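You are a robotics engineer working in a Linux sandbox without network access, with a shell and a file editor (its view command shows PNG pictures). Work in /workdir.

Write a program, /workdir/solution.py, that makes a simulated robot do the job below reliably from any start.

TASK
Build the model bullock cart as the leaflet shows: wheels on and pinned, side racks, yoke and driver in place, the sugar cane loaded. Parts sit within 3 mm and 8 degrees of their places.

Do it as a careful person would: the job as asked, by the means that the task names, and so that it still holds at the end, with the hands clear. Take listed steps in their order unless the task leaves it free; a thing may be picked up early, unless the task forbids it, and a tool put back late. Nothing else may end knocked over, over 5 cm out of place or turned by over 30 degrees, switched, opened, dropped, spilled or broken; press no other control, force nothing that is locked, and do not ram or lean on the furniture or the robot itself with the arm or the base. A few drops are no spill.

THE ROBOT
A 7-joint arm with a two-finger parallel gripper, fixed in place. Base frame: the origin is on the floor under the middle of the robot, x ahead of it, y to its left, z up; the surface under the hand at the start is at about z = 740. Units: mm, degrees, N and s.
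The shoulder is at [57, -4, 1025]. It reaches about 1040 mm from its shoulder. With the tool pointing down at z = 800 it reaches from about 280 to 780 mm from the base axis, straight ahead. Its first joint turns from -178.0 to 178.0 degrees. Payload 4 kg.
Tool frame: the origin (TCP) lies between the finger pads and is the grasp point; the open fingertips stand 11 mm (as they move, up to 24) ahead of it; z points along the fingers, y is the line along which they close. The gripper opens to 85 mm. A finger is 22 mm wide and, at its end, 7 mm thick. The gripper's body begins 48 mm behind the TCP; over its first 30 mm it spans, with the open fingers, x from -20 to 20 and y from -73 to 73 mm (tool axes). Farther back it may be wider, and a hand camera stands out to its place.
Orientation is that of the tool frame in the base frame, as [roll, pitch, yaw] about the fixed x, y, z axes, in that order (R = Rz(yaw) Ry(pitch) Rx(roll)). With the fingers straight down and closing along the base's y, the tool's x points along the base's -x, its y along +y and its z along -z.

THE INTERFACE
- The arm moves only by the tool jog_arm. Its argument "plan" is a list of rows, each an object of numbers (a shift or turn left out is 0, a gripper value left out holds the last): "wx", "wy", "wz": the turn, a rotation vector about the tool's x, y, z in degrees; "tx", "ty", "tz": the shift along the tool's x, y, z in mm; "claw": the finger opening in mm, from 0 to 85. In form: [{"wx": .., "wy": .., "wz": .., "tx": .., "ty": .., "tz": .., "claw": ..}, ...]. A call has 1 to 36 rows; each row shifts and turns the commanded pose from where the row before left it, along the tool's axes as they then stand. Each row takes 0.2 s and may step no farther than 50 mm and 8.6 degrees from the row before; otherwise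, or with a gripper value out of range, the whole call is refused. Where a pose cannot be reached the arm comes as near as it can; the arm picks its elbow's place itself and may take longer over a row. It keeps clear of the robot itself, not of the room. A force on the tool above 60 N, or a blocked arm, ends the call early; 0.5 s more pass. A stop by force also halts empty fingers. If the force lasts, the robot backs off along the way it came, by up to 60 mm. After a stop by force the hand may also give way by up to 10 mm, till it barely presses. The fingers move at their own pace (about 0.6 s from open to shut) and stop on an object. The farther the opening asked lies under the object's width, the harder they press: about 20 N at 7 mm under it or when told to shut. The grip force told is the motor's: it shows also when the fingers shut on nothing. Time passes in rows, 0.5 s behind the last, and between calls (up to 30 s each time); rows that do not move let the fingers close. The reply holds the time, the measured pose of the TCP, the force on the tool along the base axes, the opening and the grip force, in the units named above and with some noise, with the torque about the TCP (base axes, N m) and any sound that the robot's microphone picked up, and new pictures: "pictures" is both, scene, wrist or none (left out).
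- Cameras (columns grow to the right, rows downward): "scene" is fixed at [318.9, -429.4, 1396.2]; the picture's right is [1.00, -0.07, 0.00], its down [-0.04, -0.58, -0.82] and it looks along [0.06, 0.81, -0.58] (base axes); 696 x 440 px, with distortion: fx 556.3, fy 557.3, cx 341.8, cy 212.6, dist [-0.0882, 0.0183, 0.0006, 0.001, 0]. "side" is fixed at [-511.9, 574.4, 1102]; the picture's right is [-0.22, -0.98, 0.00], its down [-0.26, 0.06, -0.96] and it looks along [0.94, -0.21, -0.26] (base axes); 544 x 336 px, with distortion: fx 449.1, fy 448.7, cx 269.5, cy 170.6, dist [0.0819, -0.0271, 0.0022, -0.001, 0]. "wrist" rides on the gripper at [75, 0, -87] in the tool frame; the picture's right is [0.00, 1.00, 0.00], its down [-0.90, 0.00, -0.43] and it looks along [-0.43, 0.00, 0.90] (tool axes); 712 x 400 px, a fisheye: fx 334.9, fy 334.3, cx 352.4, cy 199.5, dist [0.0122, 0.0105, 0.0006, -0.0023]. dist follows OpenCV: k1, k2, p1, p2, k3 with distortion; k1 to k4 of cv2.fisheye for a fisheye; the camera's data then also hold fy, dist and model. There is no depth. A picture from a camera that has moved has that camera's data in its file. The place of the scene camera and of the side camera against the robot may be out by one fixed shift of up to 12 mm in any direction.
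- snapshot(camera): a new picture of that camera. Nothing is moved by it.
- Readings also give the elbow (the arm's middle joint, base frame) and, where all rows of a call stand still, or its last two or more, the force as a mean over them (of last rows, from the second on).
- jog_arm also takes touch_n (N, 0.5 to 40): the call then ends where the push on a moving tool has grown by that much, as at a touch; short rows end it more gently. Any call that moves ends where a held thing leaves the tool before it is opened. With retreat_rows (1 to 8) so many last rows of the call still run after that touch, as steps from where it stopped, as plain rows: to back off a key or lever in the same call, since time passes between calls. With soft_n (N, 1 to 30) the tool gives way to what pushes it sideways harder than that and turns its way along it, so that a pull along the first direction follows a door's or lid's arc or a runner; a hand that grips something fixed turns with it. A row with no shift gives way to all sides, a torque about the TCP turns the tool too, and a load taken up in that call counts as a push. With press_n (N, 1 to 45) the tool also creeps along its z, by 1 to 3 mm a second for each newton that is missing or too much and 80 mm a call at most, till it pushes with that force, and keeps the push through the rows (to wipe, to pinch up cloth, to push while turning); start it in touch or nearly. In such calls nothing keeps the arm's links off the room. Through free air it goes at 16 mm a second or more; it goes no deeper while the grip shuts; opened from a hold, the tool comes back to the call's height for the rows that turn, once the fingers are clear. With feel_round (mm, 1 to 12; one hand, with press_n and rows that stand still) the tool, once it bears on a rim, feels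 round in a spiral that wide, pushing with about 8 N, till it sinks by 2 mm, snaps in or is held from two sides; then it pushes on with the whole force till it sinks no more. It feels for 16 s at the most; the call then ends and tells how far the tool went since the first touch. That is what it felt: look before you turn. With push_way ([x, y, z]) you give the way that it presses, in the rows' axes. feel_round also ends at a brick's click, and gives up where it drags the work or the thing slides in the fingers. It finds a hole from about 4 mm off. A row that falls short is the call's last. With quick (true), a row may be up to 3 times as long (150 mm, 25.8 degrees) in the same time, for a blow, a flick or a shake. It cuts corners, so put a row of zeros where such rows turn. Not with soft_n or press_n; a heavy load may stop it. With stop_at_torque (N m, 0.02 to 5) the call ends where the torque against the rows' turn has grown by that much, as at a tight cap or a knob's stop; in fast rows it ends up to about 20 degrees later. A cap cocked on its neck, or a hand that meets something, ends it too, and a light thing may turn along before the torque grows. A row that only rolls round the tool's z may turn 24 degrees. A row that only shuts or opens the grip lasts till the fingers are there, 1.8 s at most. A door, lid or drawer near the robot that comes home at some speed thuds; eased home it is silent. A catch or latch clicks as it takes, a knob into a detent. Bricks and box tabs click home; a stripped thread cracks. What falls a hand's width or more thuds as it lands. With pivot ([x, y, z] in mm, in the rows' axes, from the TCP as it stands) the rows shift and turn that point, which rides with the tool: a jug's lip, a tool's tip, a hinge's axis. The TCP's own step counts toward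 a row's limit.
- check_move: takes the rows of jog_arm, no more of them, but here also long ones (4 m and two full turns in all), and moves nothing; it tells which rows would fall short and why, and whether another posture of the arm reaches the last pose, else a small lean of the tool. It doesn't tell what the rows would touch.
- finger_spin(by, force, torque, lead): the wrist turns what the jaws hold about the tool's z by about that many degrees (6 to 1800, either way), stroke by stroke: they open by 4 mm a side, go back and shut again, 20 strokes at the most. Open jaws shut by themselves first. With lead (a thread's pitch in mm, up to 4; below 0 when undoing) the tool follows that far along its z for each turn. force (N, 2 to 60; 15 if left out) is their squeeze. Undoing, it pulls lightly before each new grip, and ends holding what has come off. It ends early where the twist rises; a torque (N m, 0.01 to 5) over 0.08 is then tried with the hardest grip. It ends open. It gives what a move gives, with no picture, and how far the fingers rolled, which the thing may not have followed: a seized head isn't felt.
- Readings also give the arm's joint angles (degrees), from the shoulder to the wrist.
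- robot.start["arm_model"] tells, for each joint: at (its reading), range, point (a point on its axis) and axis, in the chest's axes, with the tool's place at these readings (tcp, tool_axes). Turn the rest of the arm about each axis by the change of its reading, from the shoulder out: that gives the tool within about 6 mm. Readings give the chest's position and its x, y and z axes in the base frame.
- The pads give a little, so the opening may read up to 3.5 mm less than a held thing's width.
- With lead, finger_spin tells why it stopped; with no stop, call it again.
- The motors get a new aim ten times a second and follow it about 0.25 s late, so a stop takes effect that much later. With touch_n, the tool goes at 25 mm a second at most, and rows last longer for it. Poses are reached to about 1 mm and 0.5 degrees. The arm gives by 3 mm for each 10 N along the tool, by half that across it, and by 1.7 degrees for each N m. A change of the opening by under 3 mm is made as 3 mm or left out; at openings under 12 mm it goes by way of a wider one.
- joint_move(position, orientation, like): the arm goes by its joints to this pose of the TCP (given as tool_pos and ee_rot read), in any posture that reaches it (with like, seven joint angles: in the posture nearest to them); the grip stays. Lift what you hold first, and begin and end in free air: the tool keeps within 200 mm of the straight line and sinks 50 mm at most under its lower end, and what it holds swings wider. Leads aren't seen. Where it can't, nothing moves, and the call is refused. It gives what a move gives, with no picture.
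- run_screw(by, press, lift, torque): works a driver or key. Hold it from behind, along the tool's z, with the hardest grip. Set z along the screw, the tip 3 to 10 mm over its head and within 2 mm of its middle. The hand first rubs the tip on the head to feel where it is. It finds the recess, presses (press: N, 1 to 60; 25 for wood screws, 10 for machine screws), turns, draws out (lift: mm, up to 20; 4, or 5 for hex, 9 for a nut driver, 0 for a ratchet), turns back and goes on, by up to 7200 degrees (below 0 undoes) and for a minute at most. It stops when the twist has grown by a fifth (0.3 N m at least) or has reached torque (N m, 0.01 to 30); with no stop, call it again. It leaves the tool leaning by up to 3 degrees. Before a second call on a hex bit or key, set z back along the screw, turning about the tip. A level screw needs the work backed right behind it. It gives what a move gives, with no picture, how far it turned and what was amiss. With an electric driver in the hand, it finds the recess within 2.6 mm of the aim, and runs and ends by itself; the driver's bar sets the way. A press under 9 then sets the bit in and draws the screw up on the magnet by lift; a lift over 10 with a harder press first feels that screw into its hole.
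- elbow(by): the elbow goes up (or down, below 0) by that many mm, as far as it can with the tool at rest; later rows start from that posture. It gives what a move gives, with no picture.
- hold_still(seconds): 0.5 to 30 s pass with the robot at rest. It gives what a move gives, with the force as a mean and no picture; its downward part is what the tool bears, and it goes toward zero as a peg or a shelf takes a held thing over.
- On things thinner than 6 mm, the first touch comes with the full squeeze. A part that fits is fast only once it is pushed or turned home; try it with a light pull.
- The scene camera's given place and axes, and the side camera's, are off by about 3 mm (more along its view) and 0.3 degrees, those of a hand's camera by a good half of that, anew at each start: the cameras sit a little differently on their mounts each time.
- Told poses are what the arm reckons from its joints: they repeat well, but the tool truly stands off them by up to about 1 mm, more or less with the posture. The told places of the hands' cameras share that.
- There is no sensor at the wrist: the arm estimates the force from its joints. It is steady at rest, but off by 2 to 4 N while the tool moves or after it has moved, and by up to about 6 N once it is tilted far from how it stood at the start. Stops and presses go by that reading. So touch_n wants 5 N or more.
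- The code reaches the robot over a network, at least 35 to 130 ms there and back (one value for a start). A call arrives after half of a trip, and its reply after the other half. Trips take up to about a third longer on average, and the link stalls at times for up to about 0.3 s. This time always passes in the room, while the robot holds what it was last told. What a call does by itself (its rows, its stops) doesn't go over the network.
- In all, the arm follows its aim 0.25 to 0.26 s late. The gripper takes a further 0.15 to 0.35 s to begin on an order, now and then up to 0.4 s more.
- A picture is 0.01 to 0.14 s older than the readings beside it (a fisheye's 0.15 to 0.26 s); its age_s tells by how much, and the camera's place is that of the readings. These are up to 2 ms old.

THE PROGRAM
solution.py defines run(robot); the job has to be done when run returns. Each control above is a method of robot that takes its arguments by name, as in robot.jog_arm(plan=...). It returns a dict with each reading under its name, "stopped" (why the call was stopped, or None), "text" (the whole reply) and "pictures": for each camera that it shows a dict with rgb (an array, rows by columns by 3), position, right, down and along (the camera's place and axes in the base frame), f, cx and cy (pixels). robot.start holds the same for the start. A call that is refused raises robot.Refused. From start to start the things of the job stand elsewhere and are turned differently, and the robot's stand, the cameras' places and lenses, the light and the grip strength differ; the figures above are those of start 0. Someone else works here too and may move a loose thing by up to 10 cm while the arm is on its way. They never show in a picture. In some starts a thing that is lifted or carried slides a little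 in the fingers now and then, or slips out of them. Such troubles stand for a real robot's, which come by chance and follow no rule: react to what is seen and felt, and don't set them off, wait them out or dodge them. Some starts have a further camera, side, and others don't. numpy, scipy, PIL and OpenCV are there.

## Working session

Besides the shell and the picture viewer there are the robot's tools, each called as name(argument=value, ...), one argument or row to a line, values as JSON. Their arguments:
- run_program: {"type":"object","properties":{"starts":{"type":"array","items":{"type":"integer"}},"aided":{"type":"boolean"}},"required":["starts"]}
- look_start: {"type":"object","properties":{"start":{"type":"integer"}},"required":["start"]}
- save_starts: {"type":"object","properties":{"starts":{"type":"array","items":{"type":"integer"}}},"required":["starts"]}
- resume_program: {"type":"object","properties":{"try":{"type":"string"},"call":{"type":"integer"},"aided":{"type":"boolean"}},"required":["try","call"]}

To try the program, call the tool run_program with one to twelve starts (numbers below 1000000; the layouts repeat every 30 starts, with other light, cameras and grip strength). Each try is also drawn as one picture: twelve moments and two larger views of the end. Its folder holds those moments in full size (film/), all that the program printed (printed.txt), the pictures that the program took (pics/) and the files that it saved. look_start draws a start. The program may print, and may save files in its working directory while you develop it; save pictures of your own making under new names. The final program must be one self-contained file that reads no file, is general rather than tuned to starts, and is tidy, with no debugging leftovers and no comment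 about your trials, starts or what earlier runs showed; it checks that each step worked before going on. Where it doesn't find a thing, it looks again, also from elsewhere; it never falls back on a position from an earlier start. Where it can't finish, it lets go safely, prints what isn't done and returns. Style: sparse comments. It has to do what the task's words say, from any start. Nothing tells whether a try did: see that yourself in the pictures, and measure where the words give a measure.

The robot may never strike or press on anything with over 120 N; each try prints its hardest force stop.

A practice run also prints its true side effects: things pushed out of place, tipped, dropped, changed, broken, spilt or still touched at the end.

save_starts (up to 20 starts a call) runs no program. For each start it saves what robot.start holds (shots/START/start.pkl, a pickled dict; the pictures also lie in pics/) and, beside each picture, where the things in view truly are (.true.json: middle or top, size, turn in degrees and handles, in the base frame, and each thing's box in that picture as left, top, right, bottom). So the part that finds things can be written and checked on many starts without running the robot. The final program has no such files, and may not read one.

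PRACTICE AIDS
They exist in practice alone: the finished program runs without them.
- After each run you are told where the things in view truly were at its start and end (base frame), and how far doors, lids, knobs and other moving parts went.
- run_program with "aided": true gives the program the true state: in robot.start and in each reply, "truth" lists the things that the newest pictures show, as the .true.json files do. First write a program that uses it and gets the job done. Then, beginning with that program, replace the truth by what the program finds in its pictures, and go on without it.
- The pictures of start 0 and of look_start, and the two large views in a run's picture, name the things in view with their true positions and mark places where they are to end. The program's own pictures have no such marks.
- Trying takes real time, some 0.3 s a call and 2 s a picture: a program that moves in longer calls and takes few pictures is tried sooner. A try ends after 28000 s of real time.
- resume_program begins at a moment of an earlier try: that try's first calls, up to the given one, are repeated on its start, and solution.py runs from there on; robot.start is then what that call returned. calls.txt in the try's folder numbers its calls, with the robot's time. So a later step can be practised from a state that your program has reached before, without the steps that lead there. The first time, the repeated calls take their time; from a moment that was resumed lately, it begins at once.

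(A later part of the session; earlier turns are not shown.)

```bash
cd /workdir && ls && wc -l src/*.py && cat build.py && ls dev runs
```

```text
build.py
dev
pics
runs
shots
solution.py
src
start0
tab.py
  185 src/a_geometry.py
  271 src/b_models.py
  337 src/c_vision.py
  193 src/d_world.py
  266 src/e_plan.py
  585 src/f_task.py
 1837 total
import glob,re,sys
src=''.join(open(f).read() for f in sorted(glob.glob('/workdir/src/*.py')))
if 'final' in sys.argv: src=''.join(l for l in src.splitlines(True) if not re.match(r'\s*dbg\w*\(',l))
else: src+='\n'+open('/workdir/dev/hooks.py').read()+''.join('\n'+open(f).read() for f in sys.argv[1:])
open('/workdir/solution.py','w').write(src); compile(src,'s','exec'); print(len(src.splitlines()),'lines')
dev:
base0.py
base1.py
cal10.pkl
cal2.pkl
cal21.pkl
cal28.pkl
cal4.pkl
cal6.pkl
collect.py
colours.pkl
crop.py
ed.py
fits.pkl
hooks.py
lib.py
m1.py
m2.py
m3.py
m4.py
m5.py
m6.py
m7.py
mont.py
p.sh
reg.sh
show.py
sim.py
t1.py
t10.py
t11.py
t12.py
t13.py
t14.py
t15.py
t16.py
t17.py
t18.py
t19.py
t2.py
t20.py
t21.py
t22.py
t23.py
t24.py
t25.py
t26.py
t27.py
t3.py
t30.py
t31.py
t32.py
t33.py
t4.py
t5.py
t6.py
t7.py
t8.py
t9.py
tab2.py
vis0.py
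world10.pkl
world12.pkl
world2.pkl
world21.pkl
world28.pkl
world4.pkl
world6.pkl
x0.npy
x1.npy
x_survey.py

runs:
003_start0
004_start0
005_start0
006_start0
007_start10
007_start12
007_start15
007_start2
007_start21
007_start28
007_start4
007_start6
008_start27
009_start27
009_start3
010_start21
010_start3
012_start0
012_start21
013_start61
013_start64
013_start66
013_start67
013_start68
013_start69
013_start71
013_start72
013_start73
013_start75
013_start78
013_start80
014_start74
014_start76
014_start77
014_start84
014_start85
014_start86
```

```bash
cd /workdir && cat src/a_geometry.py src/b_models.py
```

```text
"""Builds the model bullock cart: wheels, linch pins, side racks, yoke, driver, sugar cane.

Everything is found by fitting solid models to the wrist camera's pictures.
Poses are 4x4 matrices in the base frame; lengths are in mm, angles in degrees.
"""
from collections import namedtuple
from contextlib import suppress
from functools import cached_property, lru_cache
from itertools import product

import cv2
import numpy as np
from scipy.ndimage import gaussian_filter1d, median_filter
from scipy.spatial import ConvexHull
from scipy.spatial.transform import Rotation

TABLE = 740.0
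X, Y, Z = np.eye(3)
inv = np.linalg.inv
norm = np.linalg.norm
rng = np.random.default_rng(0)


class Trouble(Exception):
    pass


# ---------------------------------------------------------------- geometry

def unit(v):
    return v / (norm(v, axis=-1, keepdims=True) + 1e-12)


def motion(step):
    """Pose (or poses) from a shift and a rotation vector."""
    step = np.asarray(step, float)
    T = np.zeros(step.shape[:-1] + (4, 4))
    T[..., :3, :3] = Rotation.from_rotvec(step[..., 3:], degrees=True).as_matrix()
    T[..., :3, 3] = step[..., :3]
    T[..., 3, 3] = 1
    return T


def shift(x=0, y=0, z=0):
    return motion([x, y, z, 0, 0, 0])


def turn(axis, degrees):
    return motion([0, 0, 0, *(axis * degrees)])


def rotvec(T):
    return Rotation.from_matrix(T[..., :3, :3]).as_rotvec(degrees=True)


def carry(T, points):
    return points @ np.swapaxes(T[..., :3, :3], -1, -2) + T[..., None, :3, 3]


def nudge(T, step):
    """Shifts a pose and turns it about its own origin, along the base axes."""
    step = motion(step)
    result = step @ T
    result[..., :3, 3] = T[..., :3, 3] + step[..., :3, 3]
    return result


def moved(T, by):
    return shift(*by) @ T


def swing(a, b):
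    """The shortest turn from one direction to another, as a step."""
    return np.r_[0, 0, 0, unit(np.cross(a, b)) * angle(a, b)]


def turned(A, B):
    return norm(rotvec(inv(A) @ B), axis=-1)


def frame(origin, z, x):
    z = unit(z)
    x = unit(x - z * (x @ z))
    T = shift(*origin)
    T[:3, :3] = np.column_stack([x, np.cross(z, x), z])
    return T


def angle(a, b):
    return np.degrees(np.arccos(np.clip((unit(a) * unit(b)).sum(-1), -1, 1)))


def bearing(v):
    return np.degrees(np.arctan2(v[1], v[0]))


def wrap(degrees):
    return (degrees + 180) % 360 - 180


class Solid:
    """A convex piece of one colour."""

    def __init__(self, colour, corners):
        self.colour = COLOUR[colour]
        self.corners = np.array(corners, float)
        self.hull = ConvexHull(self.corners)
        self.planes = np.unique(self.hull.equations.round(5) + 0.0, axis=0)
        self.middle = (self.corners.min(0) + self.corners.max(0)) / 2
        self.radius = norm(self.corners - self.middle, axis=1).max()

    def distance(self, points):
        return (points @ self.planes[:, :3].T + self.planes[:, 3]).max(1)

    def pierce(self, origin, rays):
        slope = rays @ self.planes[:, :3].T
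        reach = -(self.planes[:, :3] @ origin + self.planes[:, 3]) / np.where(slope == 0, 1e-12, slope)
        enter = np.where(slope < 0, reach, 0).max(1)
        leave = np.where(slope >= 0, reach, np.inf).min(1)
        return np.where(enter < leave, enter, np.inf)

    def surface(self, spacing):
        """Rows of point, normal, colour."""
        a, b, c = self.corners[self.hull.simplices].transpose(1, 0, 2)
        area = norm(np.cross(b - a, c - a), axis=1) / 2
        count = int(area.sum() / spacing ** 2) + 1
        k = np.searchsorted(area.cumsum(), (np.arange(count) + 0.5) / count * area.sum())
        u, v = np.sqrt(rng.random((count, 1))), rng.random((count, 1))
        points = a[k] + u * (b[k] - a[k]) + u * v * (c[k] - b[k])
        return np.column_stack([points, self.hull.equations[k, :3], np.full(count, self.colour)])

    def edges(self, spacing):
        """Rows of point, direction, the normals on both sides, length, colour."""
        rows, normals = [], self.hull.equations[:, :3]
        for face, (corners, others) in enumerate(zip(self.hull.simplices, self.hull.neighbors)):
            for k, other in enumerate(others):
                if other > face and normals[face] @ normals[other] < 0.99999:
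                    a, b = self.corners[np.delete(corners, k)]
                    count = max(1, round(norm(b - a) / spacing))
                    rest = [*unit(b - a), *normals[face], *normals[other], norm(b - a) / count, self.colour]
                    rows += [[*(a + (b - a) * (i + 0.5) / count), *rest] for i in range(count)]
        return np.array(rows)


def span(size):
    return (-size, size) if np.isscalar(size) else size


def box(colour, xs, ys, zs):
    return Solid(colour, [(x, y, z) for x in span(xs) for y in span(ys) for z in span(zs)])


def lathe(colour, axis, at, profile):
    """Turned piece; the profile lists (place along the axis, radius)."""
    count = 4 * int(np.ceil(2 * np.sqrt(max(r for _, r in profile))))
    t = np.arange(count)[:, None] * 2 * np.pi / count
    ring = np.cos(t) * np.roll(axis, 1) + np.sin(t) * np.roll(axis, 2)
    return Solid(colour, np.vstack([np.add(at, axis * h) + ring * r for h, r in profile]))


def rod(colour, axis, at, ends, radius):
    return lathe(colour, axis, at, [(h, radius) for h in span(ends)])


def ball(colour, axis, at, length, radius):
    t = np.radians(np.arange(-75, 76, 25))
    return lathe(colour, axis, at, list(zip(length * np.sin(t), radius * np.cos(t))))


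def cast(placed, origin, rays):
    """Depth and colour of what the rays meet first, given (solids, pose) pairs."""
    depth = np.full(len(rays), np.inf)
    colour = np.full(len(rays), COLOUR["table"])
    for solids, pose in placed:
        start, local = (origin - pose[:3, 3]) @ pose[:3, :3], rays @ pose[:3, :3]
        for solid in solids:
            to = solid.middle - start
            k = np.nonzero(local @ to > np.sqrt(to @ to - solid.radius ** 2)
                           if norm(to) > solid.radius else np.ones(len(rays), bool))[0]
            hit = solid.pierce(start, local[k])
            nearer = hit < depth[k]
            depth[k[nearer]], colour[k[nearer]] = hit[nearer], solid.colour
    return depth, colour


# ---------------------------------------------------------------- models

# Ranges of hue, saturation and brightness (relative to the table's); overexposed pixels count as the brightest.
ALL_HUES, GLARE = (-180, 180), (1.95, 9)
PALETTE = {
    "any": [(ALL_HUES, (0, 1), (0, 9))],
    "table": [(ALL_HUES, (0, .16), (.6, 1.15))],
    "white": [(ALL_HUES, (0, .2), (1.05, 9))],
    "dark": [(ALL_HUES, (0, 1), (0, .7))],
    "hole": [(ALL_HUES, (0, 1), (0, .9))],
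    "red": [((-12, 12), (.4, 1), (.25, 9))],
    "skin": [((15, 36), (.3, .8), (.4, 9)), ((15, 50), (.2, .8), GLARE)],
    "wood": [((24, 35), (.33, .48), (.4, 9)), ((24, 54), (.2, .48), GLARE)],
    "plain wood": [((24, 35), (.33, .48), (.4, 1.7))],
    "orange": [((18, 56), (.28, 1), (.7, 9)), ((18, 66), (.14, 1), GLARE)],
    "brass": [((30, 80), (.52, 1), (.2, 9)), ((39, 70), (.22, 1), (.8, 9))],
    "yellow": [((40, 68), (.2, 1), (.5, 9)), ((40, 68), (.1, 1), GLARE)],
    "green": [((105, 165), (.22, 1), (.2, 9))],
    "blue": [((-150, -120), (.35, 1), (.25, 9))],
    "purple": [((-65, -18), (.22, 1), (.2, 9))],
}
COLOUR = {name: k for k, name in enumerate(PALETTE)}
SIDES = (-1, 1)
AMPLE = 20.0
ORIGIN = (0, 0, 0)
UPRIGHT = np.eye(4)
OUTLOOKS = unit(np.array([p for p in np.ndindex(5, 5, 5) if 0 in p or 4 in p]) - 2.0)


class Bulk:
    def __init__(self, solids):
        self.solids = solids
        self.corners = np.vstack([s.corners for s in solids])
        self.size = norm(np.ptp(self.corners, axis=0))
        self.low, self.high = self.corners.min(0) - AMPLE, self.corners.max(0) + AMPLE

    def gap(self, points):
        points = points[((points > self.low) & (points < self.high)).all(1)]
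        gap = AMPLE
        for solid in self.solids if len(points) else ():
            near = points[norm(points - solid.middle, axis=1) < solid.radius + gap]
            gap = min(gap, solid.distance(near).min(initial=AMPLE))
        return gap


class Shape(Bulk):
    def __init__(self, solids, spacing, key, rests=None):
        super().__init__(solids)
        self.key, self.rests = COLOUR[key], rests
        self.edges = np.vstack([s.edges(spacing / 2) for s in solids if s.colour != COLOUR["any"]])
        skin = self.outside(np.vstack([s.surface(spacing / 2) for s in solids]))
        skin = skin[rng.permutation(len(skin))]
        self.cloud = np.vstack([skin[:len(skin) // 4, :3], self.outside(self.corners)])
        telling = skin[:, 6] != COLOUR["any"]
        self.dots = skin[telling if rests else telling & (skin[:, 5] > 0.3)][:1200]

    @cached_property
    def exposed(self):
        """For each outlook, which dots the thing itself leaves in sight."""
        sights = [(eye, self.dots[:, :3] - eye) for eye in OUTLOOKS * 300]
        return np.array([cast([(self.solids, UPRIGHT)], eye, unit(to))[0] > norm(to, axis=1) - 4 for eye, to in sights])

    def outside(self, rows):
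        return rows[np.all([s.distance(rows[:, :3]) > -0.02 for s in self.solids], axis=0)]


def cart_shape():
    """Origin on the table under the axle's middle; the bullocks stand towards -y."""
    solids = [box("green", 87.9, (-245.2, 64.9), (9.9, 11.4)), box("any", 87.9, (-245.2, 64.9), (0, 9.9)),
              box("yellow", 37, (-90, 60.1), (64.2, 78)),
              box("red", 41, 9.5, (12, 64.3)), box("red", 5.9, (-210.4, -90), (64.4, 73.7)),
              box("red", 3.6, (-201.9, -195), (73.5, 91.3)), rod("hole", Z, (0, -74.1, 77.9), 0.15, 5.6),
              lathe("dark", X, (0, 0, 56), [(-84.7, 4), (-82.7, 5.85), (82.7, 5.85), (84.7, 4)])]
    for s in SIDES:
        solids += [rod("hole", Z, (28 * s, 40 * t, 77.9), 0.15, 3.6) for t in SIDES]
        solids += [box("any", (37 * s - 19, 37 * s + 19), (-190, -98), (12, 80)),
                   box("any", (37 * s - 16, 37 * s + 16), (-240, -208), (45, 92)),
                   box("any", (37 * s - 12, 37 * s + 12), (-208, -190), (45, 72))]
    return Shape(solids, 5, "green")


def leaflet_shape():
    """Origin at the middle of its foot; it leans back towards +y and is known by the green in its pictures."""
    lower_edges = [[(-194, 184), (-173, 171), (-126, 194)], [(-114, 182), (-95, 171), (-66, 186)],
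                   [(-35, 182), (-16, 171), (15, 186)], [(134, 172), (166, 153), (195, 166)],
                   [(-110, 45), (-92, 32), (-46, 54)], [(-31, 56), (2, 35), (74, 69)],
                   [(88, 38), (196, 38)], [(88, 88), (168, 88)]]
    lean = turn(X, -27)
    solids = [Solid("green", carry(lean, np.array([(x, y, z + up) for x, z in ends for y in (-0.5, 0) for up in (0, 10)])))
              for line in lower_edges for ends in zip(line, line[1:])]
    solids += [Solid("any", carry(lean, box("any", 212, (0, 4), (0, 299)).corners)), box("any", 150, (10, 140), (0, 12))]
    return Shape(solids, 8, "green")


def wheel_shape():
    solids = [rod("dark", Z, ORIGIN, 6, 42)]
    for s in SIDES:
        solids += [rod("red", Z, (0, 0, 6 * s), 0.1, 40.8), rod("any", Z, (0, 0, 6 * s), 0.2, 33),
                   lathe("red", Z, ORIGIN, [(0, 13.7), (12 * s, 10.5)]), rod("hole", Z, (0, 0, 12 * s), 0.1, 6.6)]
    return Shape(solids, 3, "red", [UPRIGHT, turn(Y, 90)])


def pin_shape():
    solids = [lathe("brass", Z, ORIGIN, [(0, 5.9), (12, 5.9), (14, 4.4)]), rod("brass", Z, ORIGIN, (-13.7, 0), 2.2)]
    return Shape(solids, 1.5, "brass", [UPRIGHT, turn(Y, 90), turn(Y, 180)])


def rack_shape():
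    solids = [box("blue", 4, 51.7, (-12.8, -5.6)), box("blue", 4, 51.7, (12.5, 23.1)), box("any", 2.3, 48, (-6, 13))]
    solids += [rod("any", Z, (0, 40 * s, 0), (-23, -13), 3) for s in SIDES]
    return Shape(solids, 2.5, "blue", [UPRIGHT, UPRIGHT, turn(Y, 90), turn(Y, 180)])


def yoke_shape():
    solids = [box("orange", 12.9, 9, 6.5)]
    for s in SIDES:
        solids += [rod("orange", X, ORIGIN, (13 * s, 50.4 * s), 6.6), rod("green", X, (47.9 * s, 0, 0), 2, 6.6),
                   lathe("orange", X, ORIGIN, [(51.5 * s, 4), (56 * s, 6.6), (60 * s, 4.5)]),
                   box("hole", 4.5, 4.5, (6.4 * s, 6.6 * s))]
    return Shape(solids, 2.5, "orange", [UPRIGHT, turn(X, 90)])


def doll_shape():
    """It faces its -y."""
    at = (0, 0, -29.5)
    solids = [rod("white", Z, at, (0, 10), 5), lathe("white", Z, at, [(10, 10), (11.5, 11.5), (35, 11.5), (40, 5)]),
              rod("yellow", Z, at, (26.5, 28.5), 11.7), ball("skin", Z, (0, 0, 18.5), 9, 9),
              lathe("red", Z, at, [(52, 9.4), (57.5, 8.7), (58.7, 4)])]
    return Shape(solids, 2, "red", [UPRIGHT, turn(Y, 90)])


def cane_shape():
    sticks = [(0, 0)] + [(10.8 * np.cos(t), 10.8 * np.sin(t)) for t in np.arange(6) * np.pi / 3]
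    return Shape([rod("purple", Y, (x, 0, z), 62.8, 5.2) for x, z in sticks], 3.5, "purple", [UPRIGHT])


SHAPES = {"cart": cart_shape(), "board": Shape([box("wood", 120, 140, (0, 20))], 7, "wood"),
          "leaflet": leaflet_shape(), "wheel": wheel_shape(), "pin": pin_shape(), "rack": rack_shape(),
          "yoke": yoke_shape(), "driver": doll_shape(), "cane": cane_shape()}


def fingertip(opening):
    """How far the fingertips stand ahead of the TCP."""
    return np.sqrt(57.5 ** 2 - (opening / 2 - 5.7) ** 2) - 33


def slabs(colour, half_width, outline):
    return [Solid(colour, [(x, s * y, z) for x in span(half_width) for y, z in outline]) for s in SIDES]


@lru_cache(maxsize=None)
def fingers(opening):
    """The fingers as the camera sees them, in the tool frame; the pads come first."""
    def disc(y, z):
        return [(y + 6.5 * np.cos(a), z + 6.5 * np.sin(a)) for a in np.arange(8) * np.pi / 4]

    h, t = opening / 2, fingertip(opening)
    crank = 0.58 - np.arcsin((h - 5.7) / 57.5)
    elbow = disc(30.6 + 31.7 * np.cos(crank), -85 + 31.7 * np.sin(crank))
    return (slabs("dark", (-10.6, 9.1), [(h + y, t - z) for y in (0, 3.05) for z in (0, 35.3)])
            + slabs("hole", (-10.6, 9.1), [(h + y, t - z) for y in (3.05, 8.35) for z in (0, 35.3)])
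            + slabs("any", 9, [(h + 8, t - 7), (h + 13, t - 7), (h + 15, t - 14), (h + 15, t - 44), (h + 3, t - 44)])
            + slabs("any", 9, disc(h + 7, t - 46) + disc(h + 24.5, t - 53))
            + slabs("any", 15, disc(h + 7, t - 46) + disc(12.7, -79))
            + slabs("any", 15, disc(h + 24.5, t - 53) + elbow + disc(30.6, -85)) + [box("any", 38, 40, (-140, -63))])


@lru_cache(maxsize=None)
def hand(opening):
    """All of the gripper and the wrist that could touch something."""
    h, t = opening / 2, fingertip(opening)
    return Bulk(slabs("any", 11, [(h + y, t - z) for y in (0, 8) for z in (0, 41)]) + fingers(opening)[4:]
                + [rod("any", Z, ORIGIN, (-360, -135), 48), box("any", (-57, -30), 25, (-116, -76)),
                   box("any", (38, 101), 25, (-116, -78)), box("any", (35, 82), 49, (-201, -134))])


class Body:
    def __init__(self, kind, pose, shape=None):
        self.kind, self.pose, self.shape = kind, pose, shape or SHAPES[kind]
        self.seat, self.doubted = None, False

    @property
    def at(self):
        return self.pose[:3, 3]


def grips_at(tip, approach, closing, width, cost):
    """Tool poses in the part's frame, with the camera on either side, that put the fingertips at `tip`."""
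    approach = unit(np.array(approach, float))
    origin = np.subtract(tip, approach * fingertip(width))
    return [Grip(frame(origin, approach, s * np.cross(closing, approach)), width, cost) for s in SIDES]


def slant(down, aside, degrees):
    return np.cos(np.radians(degrees)) * down + np.sin(np.radians(degrees)) * aside


def corner_grips(corner, degrees, width, cost, side=1):
    """Slanted grips on a round part, with one corner of the pads at (x, z)."""
    tip = np.array([corner[0], 0, corner[1]]) + 11 * side * slant(X, -Z, degrees)
    return grips_at(tip, slant(-Z, -X, degrees), Y, width, cost)


def all_grips():
    grips = {"wheel": grips_at((28, 0, 0), -X, Z, 12, 0),
             "pin": grips_at((4, 0, 2), -Z, Y, 12, 0) + grips_at((0, 0, 3), -Z, Y, 12, 6),
             "driver": grips_at((0, 0, -8), -Z, Y, 23, 0), "rack": [], "yoke": [], "cane": [], "cart": []}
    for degrees in (20, 32, 45, 58):
        tip = 3.8 * Z + 11 * slant(-X, Z, degrees)
        grips["wheel"] += grips_at(tip, slant(-Z, -X, degrees), Y, 23, 40)
    for degrees, z in ((32, 6), (45, 6.5), (58, 9.5), (75, 15), (90, 18), (120, 18), (135, 14)):
        grips["pin"] += corner_grips((-4.6, z), degrees, 12, 40)
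    for degrees, z in ((120, 4), (135, 6.5)):
        grips["pin"] += corner_grips((-4.6, z), degrees, 12, 50, -1)
    for degrees, z in ((25, -6), (45, -2), (58, 1), (75, 3), (90, 5), (120, -11), (135, -7)):
        for depth, cost in ((10, 30), (4.5, 70)):
            grips["driver"] += corner_grips((-depth, z), degrees, 23, cost, 1 if degrees <= 90 else -1)
    for degrees in (0, 20, 45):
        for z in (2, 8):
            grips["rack"] += grips_at((0, 0, z + degrees / 10), slant(-Z, Y, degrees), X, 8, degrees / 2 + z)
        grips["cart"] += grips_at((0, -72, 67 + degrees / 6), slant(-Z, Y, degrees), X, 74, degrees / 2)
        grips["yoke"] += grips_at((0, 0, -4.3 + degrees / 6), slant(-Z, X, degrees), Y, 18, degrees / 2)
    for degrees, y in ((-16, 67), (-8, 62), (0, 59), (20, 59), (45, 59)):
        grips["cane"] += grips_at((0, y, -9 + abs(degrees) / 8), slant(-Z, -Y, degrees), X, 33, abs(degrees) / 2 + y - 59)
    for degrees in (-45, 0, 45):
        grips["rack"] += grips_at((11 * abs(np.sin(np.radians(degrees))) - 2.8, 0, 5), slant(-X, Y, degrees), Z, 36, 40)
    for degrees in (0, 30, 60, 90, 120, 150):
        approach = slant(-Z, Y, degrees)
        grips["yoke"] += grips_at(28 * X + 2.5 * approach, approach, np.cross(approach, X), 13, 50)
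    grips["cane"] += grips_at((0, 0, -9), -Z, X, 33, 5)
    grips["pin"] += grips_at((-4.6, 0, 0), -X, Z, 28, 80)
    grips["driver"] += grips_at((-4.5, 0, 0), -X, Z, 59, 80)
    return grips


Grip = namedtuple("Grip", "pose width cost")
GRIPS = all_grips()

# The turns under which a part looks the same.
SPINS = [turn(Z, a) for a in range(0, 360, 15)]
HALVES = [UPRIGHT, turn(Z, 180)]
TURNS = {"wheel": [flip @ spin for flip in (UPRIGHT, turn(X, 180)) for spin in SPINS], "pin": SPINS, "driver": SPINS,
         "rack": HALVES, "yoke": [flip @ half for flip in (UPRIGHT, turn(X, 180)) for half in HALVES],
         "cane": [turn(Y, a) @ half for a in range(0, 360, 60) for half in HALVES], "cart": [UPRIGHT]}
ROUND = ("wheel", "pin", "driver")
# How a part can be set down for a new grip.
LAYS = {"wheel": [turn(Y, 90), UPRIGHT], "pin": [UPRIGHT, turn(Y, 90)], "driver": [UPRIGHT, turn(Y, 90)],
        "rack": [turn(X, 90), turn(Y, 90)], "yoke": [UPRIGHT, turn(X, 90)], "cane": [UPRIGHT]}


class Seat:
    """A part's place. It goes in along `way` with up to `push` N, engages `entry` mm before it is home,
    and may be let go any of the `drops` short of that."""

    def __init__(self, kind, pose, way, entry, push=6, drops=(0,)):
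        self.kind, self.pose, self.way, self.entry, self.push, self.drops = kind, pose, way, entry, push, drops
        self.sideways = way[2] > -0.5

    def on(self, base):
        return Seat(self.kind, base @ self.pose, base[:3, :3] @ self.way, self.entry, self.push, self.drops)


SEATS = ([Seat("wheel", shift(54.3 * s, 0, 56) @ turn(Y, -90), -s * X, 42.4, 10) for s in SIDES]
         + [Seat("pin", shift(74.3 * s, 0, 62), -Z, 14, 7, (0, 4, 7)) for s in SIDES]
         + [Seat("rack", shift(28 * s, 0, 91), -Z, 10, 11) for s in SIDES]
         + [Seat("yoke", shift(0, -198.4, 80.2), -Z, 18, 12), Seat("driver", shift(0, -74.1, 97.5), -Z, 10, 10, (0, 4)),
            Seat("cane", shift(0, 7, 93), -Z, 36)])
# What stands on the table, in the order in which it is best told from the rest.
STOCK = ("cart", "board", "board", "leaflet", "cane", "rack", "rack", "wheel", "wheel", "yoke", "driver", "pin", "pin")
```

```bash
cd /workdir && cat src/c_vision.py src/d_world.py
```

```text
# ---------------------------------------------------------------- vision

def colour_table():
    """How well each cell of the colour cube, in units of the table's grey, suits each colour."""
    def within(value, low, high, soft):
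        return np.clip(1 + np.minimum(value - low, high - value) / soft, 0, 1)

    cube = np.stack(np.meshgrid(*[(np.arange(64) + 0.5) / 32] * 3, indexing="ij"), -1).astype(np.float32)
    hue, sat, value = cv2.cvtColor(cube.reshape(64, -1, 3), cv2.COLOR_RGB2HSV).reshape(-1, 3).T
    return np.stack([np.max([within(wrap(hue - np.mean(h)) + np.mean(h), *h, 6) * within(sat, *s, 0.08)
                             * within(value, *v, 0.15) for h, s, v in ranges], axis=0)
                     for ranges in PALETTE.values()], 1).astype(np.float32)


SUITS = colour_table()
COARSE = 3


def sample(image, uv):
    uv = uv.astype(np.float32)
    return cv2.remap(image, uv[..., 0], uv[..., 1], cv2.INTER_CUBIC, borderMode=cv2.BORDER_REPLICATE)


class Camera:
    """What is learnt about the wrist camera: its seat on the tool and its colour cast."""

    def __init__(self):
        self.mount, self.tints = None, []


class View:
    def __init__(self, camera, picture, tool, opening):
        self.camera, self.tool, self.opening = camera, tool, opening
        if camera.mount is None:
            camera.mount = inv(tool) @ frame(picture["position"], np.array(picture["along"]), np.array(picture["right"]))
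        self.focal = np.array([picture["f"], picture["fy"]], np.float32)
        self.centre = np.array([picture["cx"], picture["cy"]], np.float32)
        self.dist = [float(k) for k in picture["dist"]]
        self.rgb = picture["rgb"].astype(np.float32)
        self.size = np.array(self.rgb.shape[1::-1])
        u, v = np.meshgrid(*[np.arange(COARSE // 2, n + COARSE // 2, COARSE) for n in self.size])
        self.grid = np.stack([u, v], -1)
        self.free = np.isinf(self.render([])[0]) & (self.rgb.max(2) > 3)
        self.cells, self.blown = self.balance(), self.rgb.min(2) >= 235

    @property
    def pose(self):
        return self.tool @ self.camera.mount

    def balance(self):
        """Each pixel's cell in the colour cube."""
        value = self.rgb.mean(2) + 1
        tints = self.rgb / value[..., None]
        tint = np.median(self.camera.tints, axis=0) if self.camera.tints else np.ones(3, np.float32)
        for width in (0.3, 0.15, 0.1):
            grey = self.free & (np.ptp(tints / tint, axis=2) < width) & (value > 75)
            clean = grey & (self.rgb.max(2) < 250)
            if clean.mean() > 0.08:
                tint = np.median(tints[clean][::9], axis=0)
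        if clean.mean() > 0.2:
            self.camera.tints.append(tint)
        usual = np.median(value[grey]) if grey.mean() > 0.03 else 160
        total, count = (cv2.blur(a.astype(np.float32), (121, 121)) for a in (value * grey, grey))
        scaled = np.minimum(self.rgb / tint, 255 / tint.max()) / ((total + 0.2 * usual) / (count + 0.2))[..., None]
        scaled[self.rgb.max(2) >= 250] *= 4
        cell = (scaled / np.maximum(scaled.max(2, keepdims=True) / 1.99, 1) * 32).astype(np.int32)
        return cell[..., 0] * 4096 + cell[..., 1] * 64 + cell[..., 2]

    def grain(self, board):
        """How much each of a board's pixels is like the wood round it, or like a shadow on that."""
        window = (int(10000 / max(self.pose[2, 3] - TABLE, 120)) * 2 + 1,) * 2
        warm = weight = board * SUITS[:, [COLOUR["orange"], COLOUR["brass"], COLOUR["wood"]]].max(1)[self.cells]
        for limit in (45, 32) if board.any() else ():
            usual = (cv2.blur(self.rgb * weight[..., None], window) + 0.01) / (cv2.blur(weight, window) + 1e-4)[..., None]
            shade = np.minimum(self.rgb.sum(2) / usual.sum(2), 1.02)
            weight = warm * np.clip((limit - abs(self.rgb - usual * shade[..., None]).max(2)) / 12, 0, 1)
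        return weight

    @cached_property
    def detail(self):
        return cv2.GaussianBlur(self.rgb, (0, 0), 1) - cv2.GaussianBlur(self.rgb, (0, 0), 5)

    def shades(self, pose, points):
        """The picture's detail at a thing's points, scaled so that the product of two samples is their likeness."""
        shades = sample(self.detail, self.project(carry(pose, points))[None]).ravel()
        return unit(shades - shades.mean())

    def visible_dots(self, body, others):
        dots = body.shape.dots[:, :3]
        points = carry(body.pose, dots)
        uv = self.project(points)
        shown = self.trace(others + [body], uv)[0] > norm(points - self.pose[:3, 3], axis=1) - 1.5
        return dots[shown] if shown.sum() > 20 else dots

    def stretch(self, theta):
        t, k = theta * theta, self.dist
        return 1 + t * (k[0] + t * (k[1] + t * (k[2] + t * k[3])))

    def pixels(self, local):
        r = np.hypot(local[..., 0], local[..., 1]) + 1e-6
        theta = np.minimum(np.arctan2(r, local[..., 2]), 1.5)
        return local[..., :2] * (theta * self.stretch(theta) / r)[..., None] * self.focal + self.centre

    def project(self, points):
        return self.pixels(carry(inv(self.pose), points))

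    def rays(self, uv):
        m = (uv - self.centre) / self.focal
        r = theta = norm(m, axis=-1, keepdims=True) + 1e-9
        for _ in range(4):
            theta = r / self.stretch(theta)
        return np.concatenate([m * np.sin(theta) / r, np.cos(theta)], -1) @ self.pose[:3, :3].T

    def index(self, uv, margin=0):
        """Row and column of pixels, and which of them lie in the picture."""
        k = (uv + 0.5).astype(np.int32)
        u, v = np.clip(k[..., 0], margin, self.size[0] - 1 - margin), np.clip(k[..., 1], margin, self.size[1] - 1 - margin)
        return (v, u), (u == k[..., 0]) & (v == k[..., 1])

    def trace(self, bodies, uv):
        placed = [(b.shape.solids, b.pose) for b in bodies] + [(fingers(round(self.opening, 1)), self.tool)]
        return cast(placed, self.pose[:3, 3], self.rays(uv))

    def render(self, bodies):
        maps = self.trace(bodies, self.grid.reshape(-1, 2))
        return [m.reshape(self.grid.shape[:2]).repeat(COARSE, 0).repeat(COARSE, 1)[:self.size[1], :self.size[0]]
                for m in maps]

    def explain(self, bodies):
        """Notes how far the known things are, and how well they account for each pixel."""
        depth, colour = self.render(bodies)
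        self.depth = np.where(self.rgb.max(2) > 3, depth, 0).astype(np.float32)
        self.known = self.grain(colour == COLOUR["wood"])
        colour = np.where(colour == COLOUR["wood"], COLOUR["plain wood"], colour)
        for c in np.unique(colour):
            region = cv2.dilate((colour == c).astype(np.uint8), np.ones((7, 7), np.uint8)) > 0
            self.known[region] = np.maximum(self.known[region], SUITS[self.cells[region], c])

    def weigh(self, shape, poses, count):
        """Per pose: the share of the dots in sight, of those that suit their pixel, and of those that are news."""
        local = (inv(self.pose) @ poses).astype(np.float32)
        dots = shape.dots[:count].astype(np.float32)
        outlook = (np.einsum("ij,ijk->ik", -local[:, :3, 3], local[:, :3, :3]) @ OUTLOOKS.T).argmax(1)
        points = carry(local, dots[:, :3])
        normals = dots[:, 3:6] @ np.swapaxes(local[:, :3, :3], 1, 2)
        distance = np.sqrt(np.einsum("ijk,ijk->ij", points, points))
        at, inside = self.index(self.pixels(points))
        seen = np.maximum(-np.einsum("ijk,ijk->ij", points, normals) / distance, 0)
        suit = SUITS[self.cells[at], dots[:, 6].astype(int)]
        seen *= inside & (distance < self.depth[at] + 5) & shape.exposed[outlook, :count] & ((suit > 0.5) | ~self.blown[at])
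        suit *= seen
        return np.array([seen.mean(1), suit.mean(1), (suit * (1 - self.known[at])).mean(1)])

    def edges(self, body, others, reach):
        """Pairs points on the body's outline with the picture's edges, up to `reach` pixels away."""
        rows = body.shape.edges
        eye = carry(inv(body.pose), self.pose[None, :3, 3]) - rows[:, :3]
        rim = ((rows[:, 6:9] * eye).sum(1) > 0) != ((rows[:, 9:12] * eye).sum(1) > 0)
        rows, distance = rows[rim], norm(eye[rim], axis=1)
        uv, ahead, aside = (self.project(carry(body.pose, rows[:, :3] + 0.1 * step))
                            for step in (0, rows[:, 3:6], rows[:, 6:9] + rows[:, 9:12]))
        run = unit(ahead - uv)
        out = run[:, ::-1] * (1, -1)
        out *= np.sign(((aside - uv) * out).sum(1, keepdims=True))
        colour = rows[:, 13].astype(int)
        keep = self.index(uv, 4)[1]
        depth, colours = (m.reshape(3, -1) for m in self.trace(others + [body], np.vstack(
            [uv - 0.7 * out, uv + 0.7 * out, uv + 2.5 * out])))
        keep &= (colours[0] == colour) & (colours[1] != colour) & (colours[2] != colour)
        keep &= (depth[0] > distance - 6) & (depth[2] > distance - 12)
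        weight = rows[:, 12] * norm(ahead - uv, axis=1) * 10
        rows, uv, run, out, colour, weight = (a[keep] for a in (rows, uv, run, out, colour, weight))
        if not len(rows):
            return np.zeros((0, 9))

        steps = np.arange(-reach - 2, reach + 2.1, 0.5)
        line = uv[:, None] + steps[:, None] * out[:, None]
        profile = sum(sample(self.rgb, line + k * run[:, None]) for k in (-1, 0, 1)) / 3
        slope = norm(profile[:, 5:-3] - profile[:, 3:-5], axis=2)
        suit = SUITS[self.cells[self.index(line)[0]], colour[:, None]]
        appeal = np.sqrt(slope) * (0.15 + suit[:, :-8]) * (1.6 - suit[:, 8:])
        steps = steps[4:-4]
        best = (appeal / (1 + (steps / (reach + 1)) ** 2)).argmax(1)
        near = np.abs(steps - steps[best, None]) < 1.6
        peak = (slope * near).max(1)
        mass = np.maximum(slope - 0.6 * peak[:, None], 0) * near + 1e-9
        found = uv + out * ((mass * steps).sum(1) / mass.sum(1))[:, None]
        return np.column_stack([rows[:, :3], found, out, weight, peak > 9])


def weigh(shape, poses, views, count):
    return sum(view.weigh(shape, poses, count) for view in views)


def merit(shape, poses, views, count):
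    seen, suit, news = weigh(shape, poses, views, count)
    lowest = carry(poses, shape.dots[:count, :3])[..., 2].min(1) - TABLE
    if not shape.rests:
        lowest = 0
    return news - 0.7 * (seen - suit) - 0.03 * np.maximum(-lowest - 3, 0) - 0.0005 * np.maximum(lowest - 12, 0)


def climb(shape, pose, views, spread, rounds=12):
    """Random search for the pose that covers most of the thing's colours."""
    spread = np.array(spread, float)
    for k in range(rounds):
        steps = rng.normal(size=(70, 6)) * spread * (rng.random((70, 6)) < 0.7)
        steps[0] = 0
        merits = merit(shape, nudge(pose, steps), views, 200 if k < rounds - 3 else 500)
        pose = nudge(pose, steps[np.argsort(-merits)[:4]].T @ (0.55, 0.25, 0.12, 0.08))
        spread *= 0.82
    return pose


def guesses(shape, view, near, radius, heading, count=1000):
    """Poses that put a point of the thing's key colour on a pixel of that colour; half are set square to `heading`."""
    news = cv2.blur(SUITS[view.cells, shape.key] * (1 - view.known) * (view.depth > 0), (3, 3))
    _, blobs = cv2.connectedComponents((news > 0.4).astype(np.uint8))
    v, u = np.nonzero(blobs)
    eye, rays = view.pose[:3, 3], view.rays(np.column_stack([u, v]))
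    ground = eye + rays * (TABLE + 20 - eye[2]) / np.minimum(rays[:, 2:], -0.05)
    chance = np.bincount(blobs[v, u])[blobs[v, u]] ** -0.7 * news[v, u] ** 2
    chance = chance * (norm(ground[:, :2] - near[:2], axis=1) < radius + shape.size / 2 + 40)
    if not chance.any():
        return np.zeros((0, 4, 4))
    rays = rays[rng.choice(len(u), count, p=chance / chance.sum())]
    rests = np.array(shape.rests or [UPRIGHT])
    yaws = np.where(rng.random(count) < 0.5, rng.normal(heading, 10, count), rng.uniform(-180, 180, count))
    poses = nudge(rests[rng.integers(len(rests), size=count)], np.outer(yaws, [0] * 5 + [1]))
    marks = shape.dots[shape.dots[:, 6] == shape.key, :3]
    marks = carry(poses, marks[rng.integers(len(marks), size=(count, 1))])[:, 0]
    support = rng.choice([0, 0, 0, 6, 12, 20, 27, 78], count) if shape.rests else 0
    poses[:, 2, 3] = TABLE + support - (poses[:, 2, :3] @ shape.corners.T).min(1)
    distance = (poses[:, 2, 3] + marks[:, 2] - eye[2]) / rays[:, 2]
    poses[:, :3, 3] = eye + rays * distance[:, None] - marks
    return poses[(distance > 0) & (norm(poses[:, :2, 3] - near[:2], axis=1) < radius)]


def spread_of(shape, scale=1.0):
    step = scale * min(2 + shape.size / 12, 20)
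    return [step, step, step, 10 * scale, 10 * scale, 18 * scale] if shape.rests else [step, step, 0, 0, 0, 8 * scale]


def search(shape, views, near, radius, heading):
    """The likeliest poses of a thing, given what the views have been told is there already."""
    def ranked(poses):
        return poses[np.argsort(-merit(shape, poses, views, 100))[:300]]

    poses = np.vstack([guesses(shape, view, near, radius, heading) for view in views])
    if not len(poses):
        return []
    poses = ranked(poses)
    tries = np.repeat(poses[None], 9, 0)
    tries[1:] = nudge(tries[1:].reshape(-1, 4, 4),
                      rng.normal(size=(8 * len(poses), 6)) * spread_of(shape, 0.5)).reshape(8, -1, 4, 4)
    picks = merit(shape, tries.reshape(-1, 4, 4), views, 100).reshape(9, -1).argmax(0)
    starts = []
    for pose in ranked(tries[picks, np.arange(len(poses))]):
        close = [p for p in starts if norm(p[:2, 3] - pose[:2, 3]) < shape.size / 2]
        alike = [p for p in close if not shape.rests or angle(p[2, :3], pose[2, :3]) < 30]
        if len(starts) < 8 and len(close) < 4 and len(alike) < 2:
            starts.append(pose)
    return [climb(shape, pose, views, spread_of(shape, 0.7)) for pose in starts]


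def solve(misses, weights, spread, step, reach):
    """Robust least squares for a step that is expected within `spread` of zero."""
    spread = np.asarray(spread, float)
    for _ in range(4):
        miss = misses(step)
        slopes = np.column_stack([(misses(step + 0.01 * e) - miss) / 0.01 for e in np.eye(len(step))])
        scale = max(reach ** 2 / 20, 0.5, 1.5 * np.median(abs(miss)))
        w = weights / (1 + (miss / scale) ** 2) / scale ** 2 / 8
        step = step - np.linalg.solve(slopes.T @ (w[:, None] * slopes) + np.diag(spread ** -2),
                                      slopes.T @ (w * miss) + step * spread ** -2)
    return step


def misses_of(view, pairs, pose):
    return ((view.project(carry(pose, pairs[:, :3])) - pairs[:, 3:5]) * pairs[:, 5:7]).sum(1)


def refine(body, views, others, spread, reaches=(6, 3, 2, 2), axes=None):
    """Fits the body's outline to the pictures; returns the share of the outline that meets an edge.

    The spread is told along and about `axes`. A seventh unknown is how much glare and blur widen the thing.
    """
    axes = shift(*body.at) if axes is None else axes
    anchor, step = inv(axes) @ body.pose, np.zeros(7)

    def misses(step):
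        pose = axes @ motion(step[:6]) @ anchor
        return np.concatenate([misses_of(v, p, pose) for v, p in zip(views, pairs)]) + step[6]

    for reach in reaches:
        pairs = [view.edges(body, others, reach) for view in views]
        length, real = np.vstack(pairs)[:, 7:].T
        if length.sum() < 20:
            return 0.0
        step = solve(misses, length * real, [*spread, 0.25], step, reach)
        body.pose = axes @ motion(step[:6]) @ anchor
    return float((length * real * (abs(misses(step)) < 1)).sum() / length.sum())


def calibrate(camera, views):
    """Finds how the camera truly sits from where the finger pads appear."""
    def misses(step):
        camera.mount = told @ motion(step)
        return np.concatenate([misses_of(v, p, v.tool) for v, p in zip(views, pairs)])

    told, step = camera.mount, np.zeros(6)
    pads = Shape(fingers(round(views[0].opening, 1))[:4], 2, "dark")
    for reach in (10, 8, 5, 3, 2):
        pairs = [view.edges(Body("pads", view.tool, pads), [], reach) for view in views]
        step = solve(misses, np.vstack(pairs)[:, 7:].prod(1) / len(views), [1.3, 1.3, 1.8, 0.2, 0.2, 0.2], step, reach)
        camera.mount = told @ motion(step)


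def eye_marks(doll, view):
    """Round the doll's head at the height of its eyes, per degree of bearing: how dark a spot is there, and how well seen."""
    t = np.radians(np.arange(360))
    out = np.column_stack([np.cos(t), np.sin(t), 0 * t])
    rings = np.array([doll.at + doll.pose[:3, 2] * z + out * 8.85 for z in (19.5, 20.2, 20.9)])
    light = sample(view.rgb, view.project(rings))[..., 0].mean(0) + 1
    dark = np.clip(1 - light / median_filter(light, 55, mode="wrap"), 0, 1)
    facing = out @ unit((view.pose[:3, 3] - doll.at) * (1, 1, 0))
    return dark, np.clip((facing - 0.3) * 2, 0, 1)


def gaze(marks):
    """The bearing in which the doll looks, and how plainly both eyes were seen."""
    dark = sum(d * w for d, w in marks) / np.maximum(sum(w for _, w in marks), 0.7)
    dark = gaussian_filter1d(dark, 4, mode="wrap")
    pair = np.sqrt(np.roll(dark, 22) * np.roll(dark, -22))
    return pair.argmax(), pair.max()


# ---------------------------------------------------------------- what is where

Fit = namedtuple("Fit", "pose seen suit news outline")


def levelled(pose):
    return shift(*pose[:2, 3], TABLE) @ turn(Z, bearing(pose[:3, 0]))


def squared(kind, pose):
    """The same pose, with a round part's x axis pointing up or else away from the robot."""
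    if kind not in ROUND:
        return pose
    return frame(pose[:3, 3], pose[:3, 2], Z if 4 < angle(pose[:3, 2], Z) < 176 else pose[:3, 3] * (1, 1, 0))


def rested(kind, pose, within):
    """The pose with its most nearly upright axis set upright, if that takes only a small turn."""
    pose = squared(kind, pose)
    axis = pose[:3, np.argmax(abs(pose[2, :3]))]
    axis = axis * np.sign(axis[2])
    return nudge(pose, swing(axis, Z)) if angle(axis, Z) < within else pose


def stood_up(kind, pose):
    pose = max((pose @ t for t in TURNS.get(kind, [UPRIGHT])), key=lambda p: p[2, 2])
    middle = shift(*SHAPES[kind].dots[:, :3].mean(0))
    return nudge(pose @ middle, swing(pose[:3, 2] + 1e-6 * X, Z)) @ inv(middle)


def sound(kind, fit):
    return fit.seen > 0.08 and fit.suit > 0.45 and fit.news > 0.18 and fit.outline > (0.65 if kind == "pin" else 0.45)


class World:
    def __init__(self):
        self.bodies = []

    def all(self, kind):
        return [b for b in self.bodies if b.kind == kind]

    def besides(self, *bodies):
        return [b for b in self.bodies if b not in bodies]

    @property
    def cart(self):
        return self.all("cart")[0]

    def missing(self):
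        return [kind for k, kind in enumerate(STOCK) if STOCK[:k + 1].count(kind) > len(self.all(kind))]

    def forget(self, body):
        """A lost part is searched for anew; the big things keep their last known places."""
        dbg("lost", body.kind)
        if body.shape.rests:
            self.bodies.remove(body)

    def put(self, body, pose):
        """What is on the cart goes with it."""
        for rider in self.bodies:
            if body.kind == "cart" and rider.seat:
                rider.pose = pose @ inv(body.pose) @ rider.pose
        body.pose = squared(body.kind, pose)

    def fit(self, kind, pose, views, others):
        """Refines a pose and judges it; the views must have been told of the others."""
        body = Body(kind, pose)
        if body.shape.rests:
            body.pose = rested(kind, pose, 25 if kind == "pin" else 10)
            lean = 1.5 if kind == "pin" and abs(body.pose[2, :3]).max() > 0.999 else 4
            outline = refine(body, views, others, [5, 5, 5, lean, lean, 10])
        else:
            body.pose = levelled(pose)
            outline = refine(body, views, others, [8, 8, 1, 0.07, 0.07, 4], (10, 6, 3, 2, 2))
        seen, suit, news = weigh(body.shape, body.pose[None], views, 1200)[:, 0]
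        return Fit(body.pose, seen, suit / (seen + 1e-9), news / (seen + 1e-9), outline)

    def rating(self, kind, fit, others):
        """Colour and outline speak for a pose; floating in the air or being upset speaks against it."""
        shape = SHAPES[kind]
        points = carry(fit.pose, shape.cloud)
        gap = points[:, 2].min() - TABLE
        for other in others:
            if gap > 3 and norm(other.at - fit.pose[:3, 3]) < other.shape.size + shape.size / 2:
                local = carry(inv(other.pose), points[points[:, 2] < fit.pose[2, 3] + 5])
                gap = min(gap, *(s.distance(local).min() for s in other.shape.solids))
        colour = (fit.news - 0.7 * (1 - fit.suit)) * min(fit.seen / 0.3, 1) + 0.1 * fit.seen
        upright = max((fit.pose @ t)[2, 2] for t in TURNS.get(kind, [UPRIGHT]))
        askew = turned(squared(kind, fit.pose), rested(kind, fit.pose, 90))
        return float(colour + fit.outline - 0.03 * max(gap - 3, 0) - 0.15 * (1 - upright) - 0.01 * min(askew, 10))

    def best(self, kind, poses, views, others, expected=None):
        def worth(fit):
            rating = self.rating(kind, fit, others)
            if expected is None:
                return rating
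            away = norm((fit.pose - expected)[:3, 3])
            return rating + 0.3 - away / 300 + (away < 15 and rating > 1)

        merits = merit(SHAPES[kind], np.array(poses), views, 1200) if poses else []
        likely = [poses[k] for k in np.argsort(merits)[::-1][:5] if merits[k] > 0.4 * max(merits) - 0.05]
        if expected is not None:
            likely.append(expected)
        elif self.all("cart"):
            likely += [self.cart.pose @ s.pose for s in SEATS if s.kind == kind and all(b.seat is not s for b in others)]
        fits = [self.fit(kind, pose, views, others) for pose in likely]
        for fit in fits[:]:
            if kind in ("yoke", "rack", "pin") and turned(fit.pose, stood_up(kind, fit.pose)) > 4:
                fits.append(self.fit(kind, stood_up(kind, fit.pose), views, others))
        if kind == "board" and fits:
            likeliest = max(fits, key=worth).pose
            fits += [self.fit(kind, likeliest @ shift(20 * s, 20 * t) @ turn(Z, 90), views, others)
                     for s, t in product(SIDES, SIDES)]
        dbg(kind, [(f.pose[:3, 3].round(1).tolist(), round(angle(f.pose[:3, 2], Z)), *np.round(f[1:], 2).tolist(), round(self.rating(kind, f, others), 2)) for f in fits], level=2)
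        fit = max((fit for fit in fits if sound(kind, fit)), default=None, key=worth)
        return fit if fit and worth(fit) > 0.95 else None

    def locate(self, body, views, radius=140):
        """Finds a known thing again at or near its place."""
        riders = [b for b in self.bodies if b.seat and body.kind == "cart"]
        others = self.besides(body)
        for view in views:
            view.explain(others)
        shape = body.shape
        fit = None if shape.rests else self.fit(body.kind, body.pose, views, others)
        if not (fit and fit.suit > 0.3 and fit.outline > 0.75):
            if riders:
                others = self.besides(body, *riders)
                for view in views:
                    view.explain(others)
            poses = search(shape, views, body.at, radius, bearing(body.pose[:3, 0]))
            poses.append(climb(shape, body.pose, views, spread_of(shape, 0.6)))
            fit = self.best(body.kind, poses, views, others, body.pose)
        if fit:
            self.put(body, fit.pose)
        dbg_fit("locate", body, fit, views)
        return fit

    def astray(self, body, views):
        """Whether the pictures show the body's place without it; the views must have been told of all bodies."""
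        seen, suit, _ = weigh(body.shape, body.pose[None], views, 400)[:, 0]
        if seen < 0.08 * len(views):
            return False
        if body.kind in ("cart", "board"):
            pairs = [view.edges(body, self.besides(body), 8) for view in views]
            close = np.concatenate([abs(misses_of(v, p, body.pose)) < 6 for v, p in zip(views, pairs)])
            length, real = np.vstack(pairs)[:, 7:].T
            return (length * real * close).sum() < 0.45 * length.sum() - 30
        return suit < (0.15 if body.shape.size < 70 else 0.4) * seen

    def gone(self, bodies, views):
        for view in views:
            view.explain(self.bodies)
        return [body for body in bodies if self.astray(body, views)]

    def review(self, views, *skip):
        """Follows things that were moved, and forgets the parts that these views don't show any more."""
        for body in self.gone([b for b in self.besides(*skip) if not b.seat], views):
            if not self.locate(body, views):
                self.forget(body)

    def discover(self, views):
        for kind in self.missing():
            # A gleam on a thing that isn't known yet may have been taken for a pin.
            doubtful = [b for b in self.all("pin") if kind != "pin" and not b.seat]
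            others = self.besides(*doubtful)
            for view in views:
                view.explain(others)
            near = self.cart.at if self.all("cart") else views[len(views) // 2].tool[:3, 3]
            areas = [(near, 400 if kind == "leaflet" else 700)] * 2 + [(near, 350)]
            if SHAPES[kind].rests:
                areas[1:1] = [(board.at, 220) for board in self.all("board")]
            for middle, radius in areas:
                poses = search(SHAPES[kind], views, middle, radius, bearing(near) - 90)
                fit = self.best(kind, poses, views, others)
                if fit and fit.seen > 0.11:
                    body = Body(kind, squared(kind, fit.pose))
                    gleams = [b for b in doubtful if body.shape.rests
                              and body.shape.gap(carry(inv(body.pose) @ b.pose, b.shape.corners)) < -2]
                    self.bodies = self.besides(*gleams) + [body]
                    dbg_fit("found", body, fit, views)
                    break

    def error(self, part, seat):
        """A part's offset from a seat, in the cart's axes, and its angle to it."""
        pose = inv(self.cart.pose) @ part.pose
        if part.kind in ROUND:
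            tilt = min(angle((pose @ t)[:3, 2], seat.pose[:3, 2]) for t in TURNS[part.kind][::24])
        else:
            tilt = turned(seat.pose, pose @ np.array(TURNS[part.kind])).min()
        return pose[:3, 3] - seat.pose[:3, 3], tilt
```

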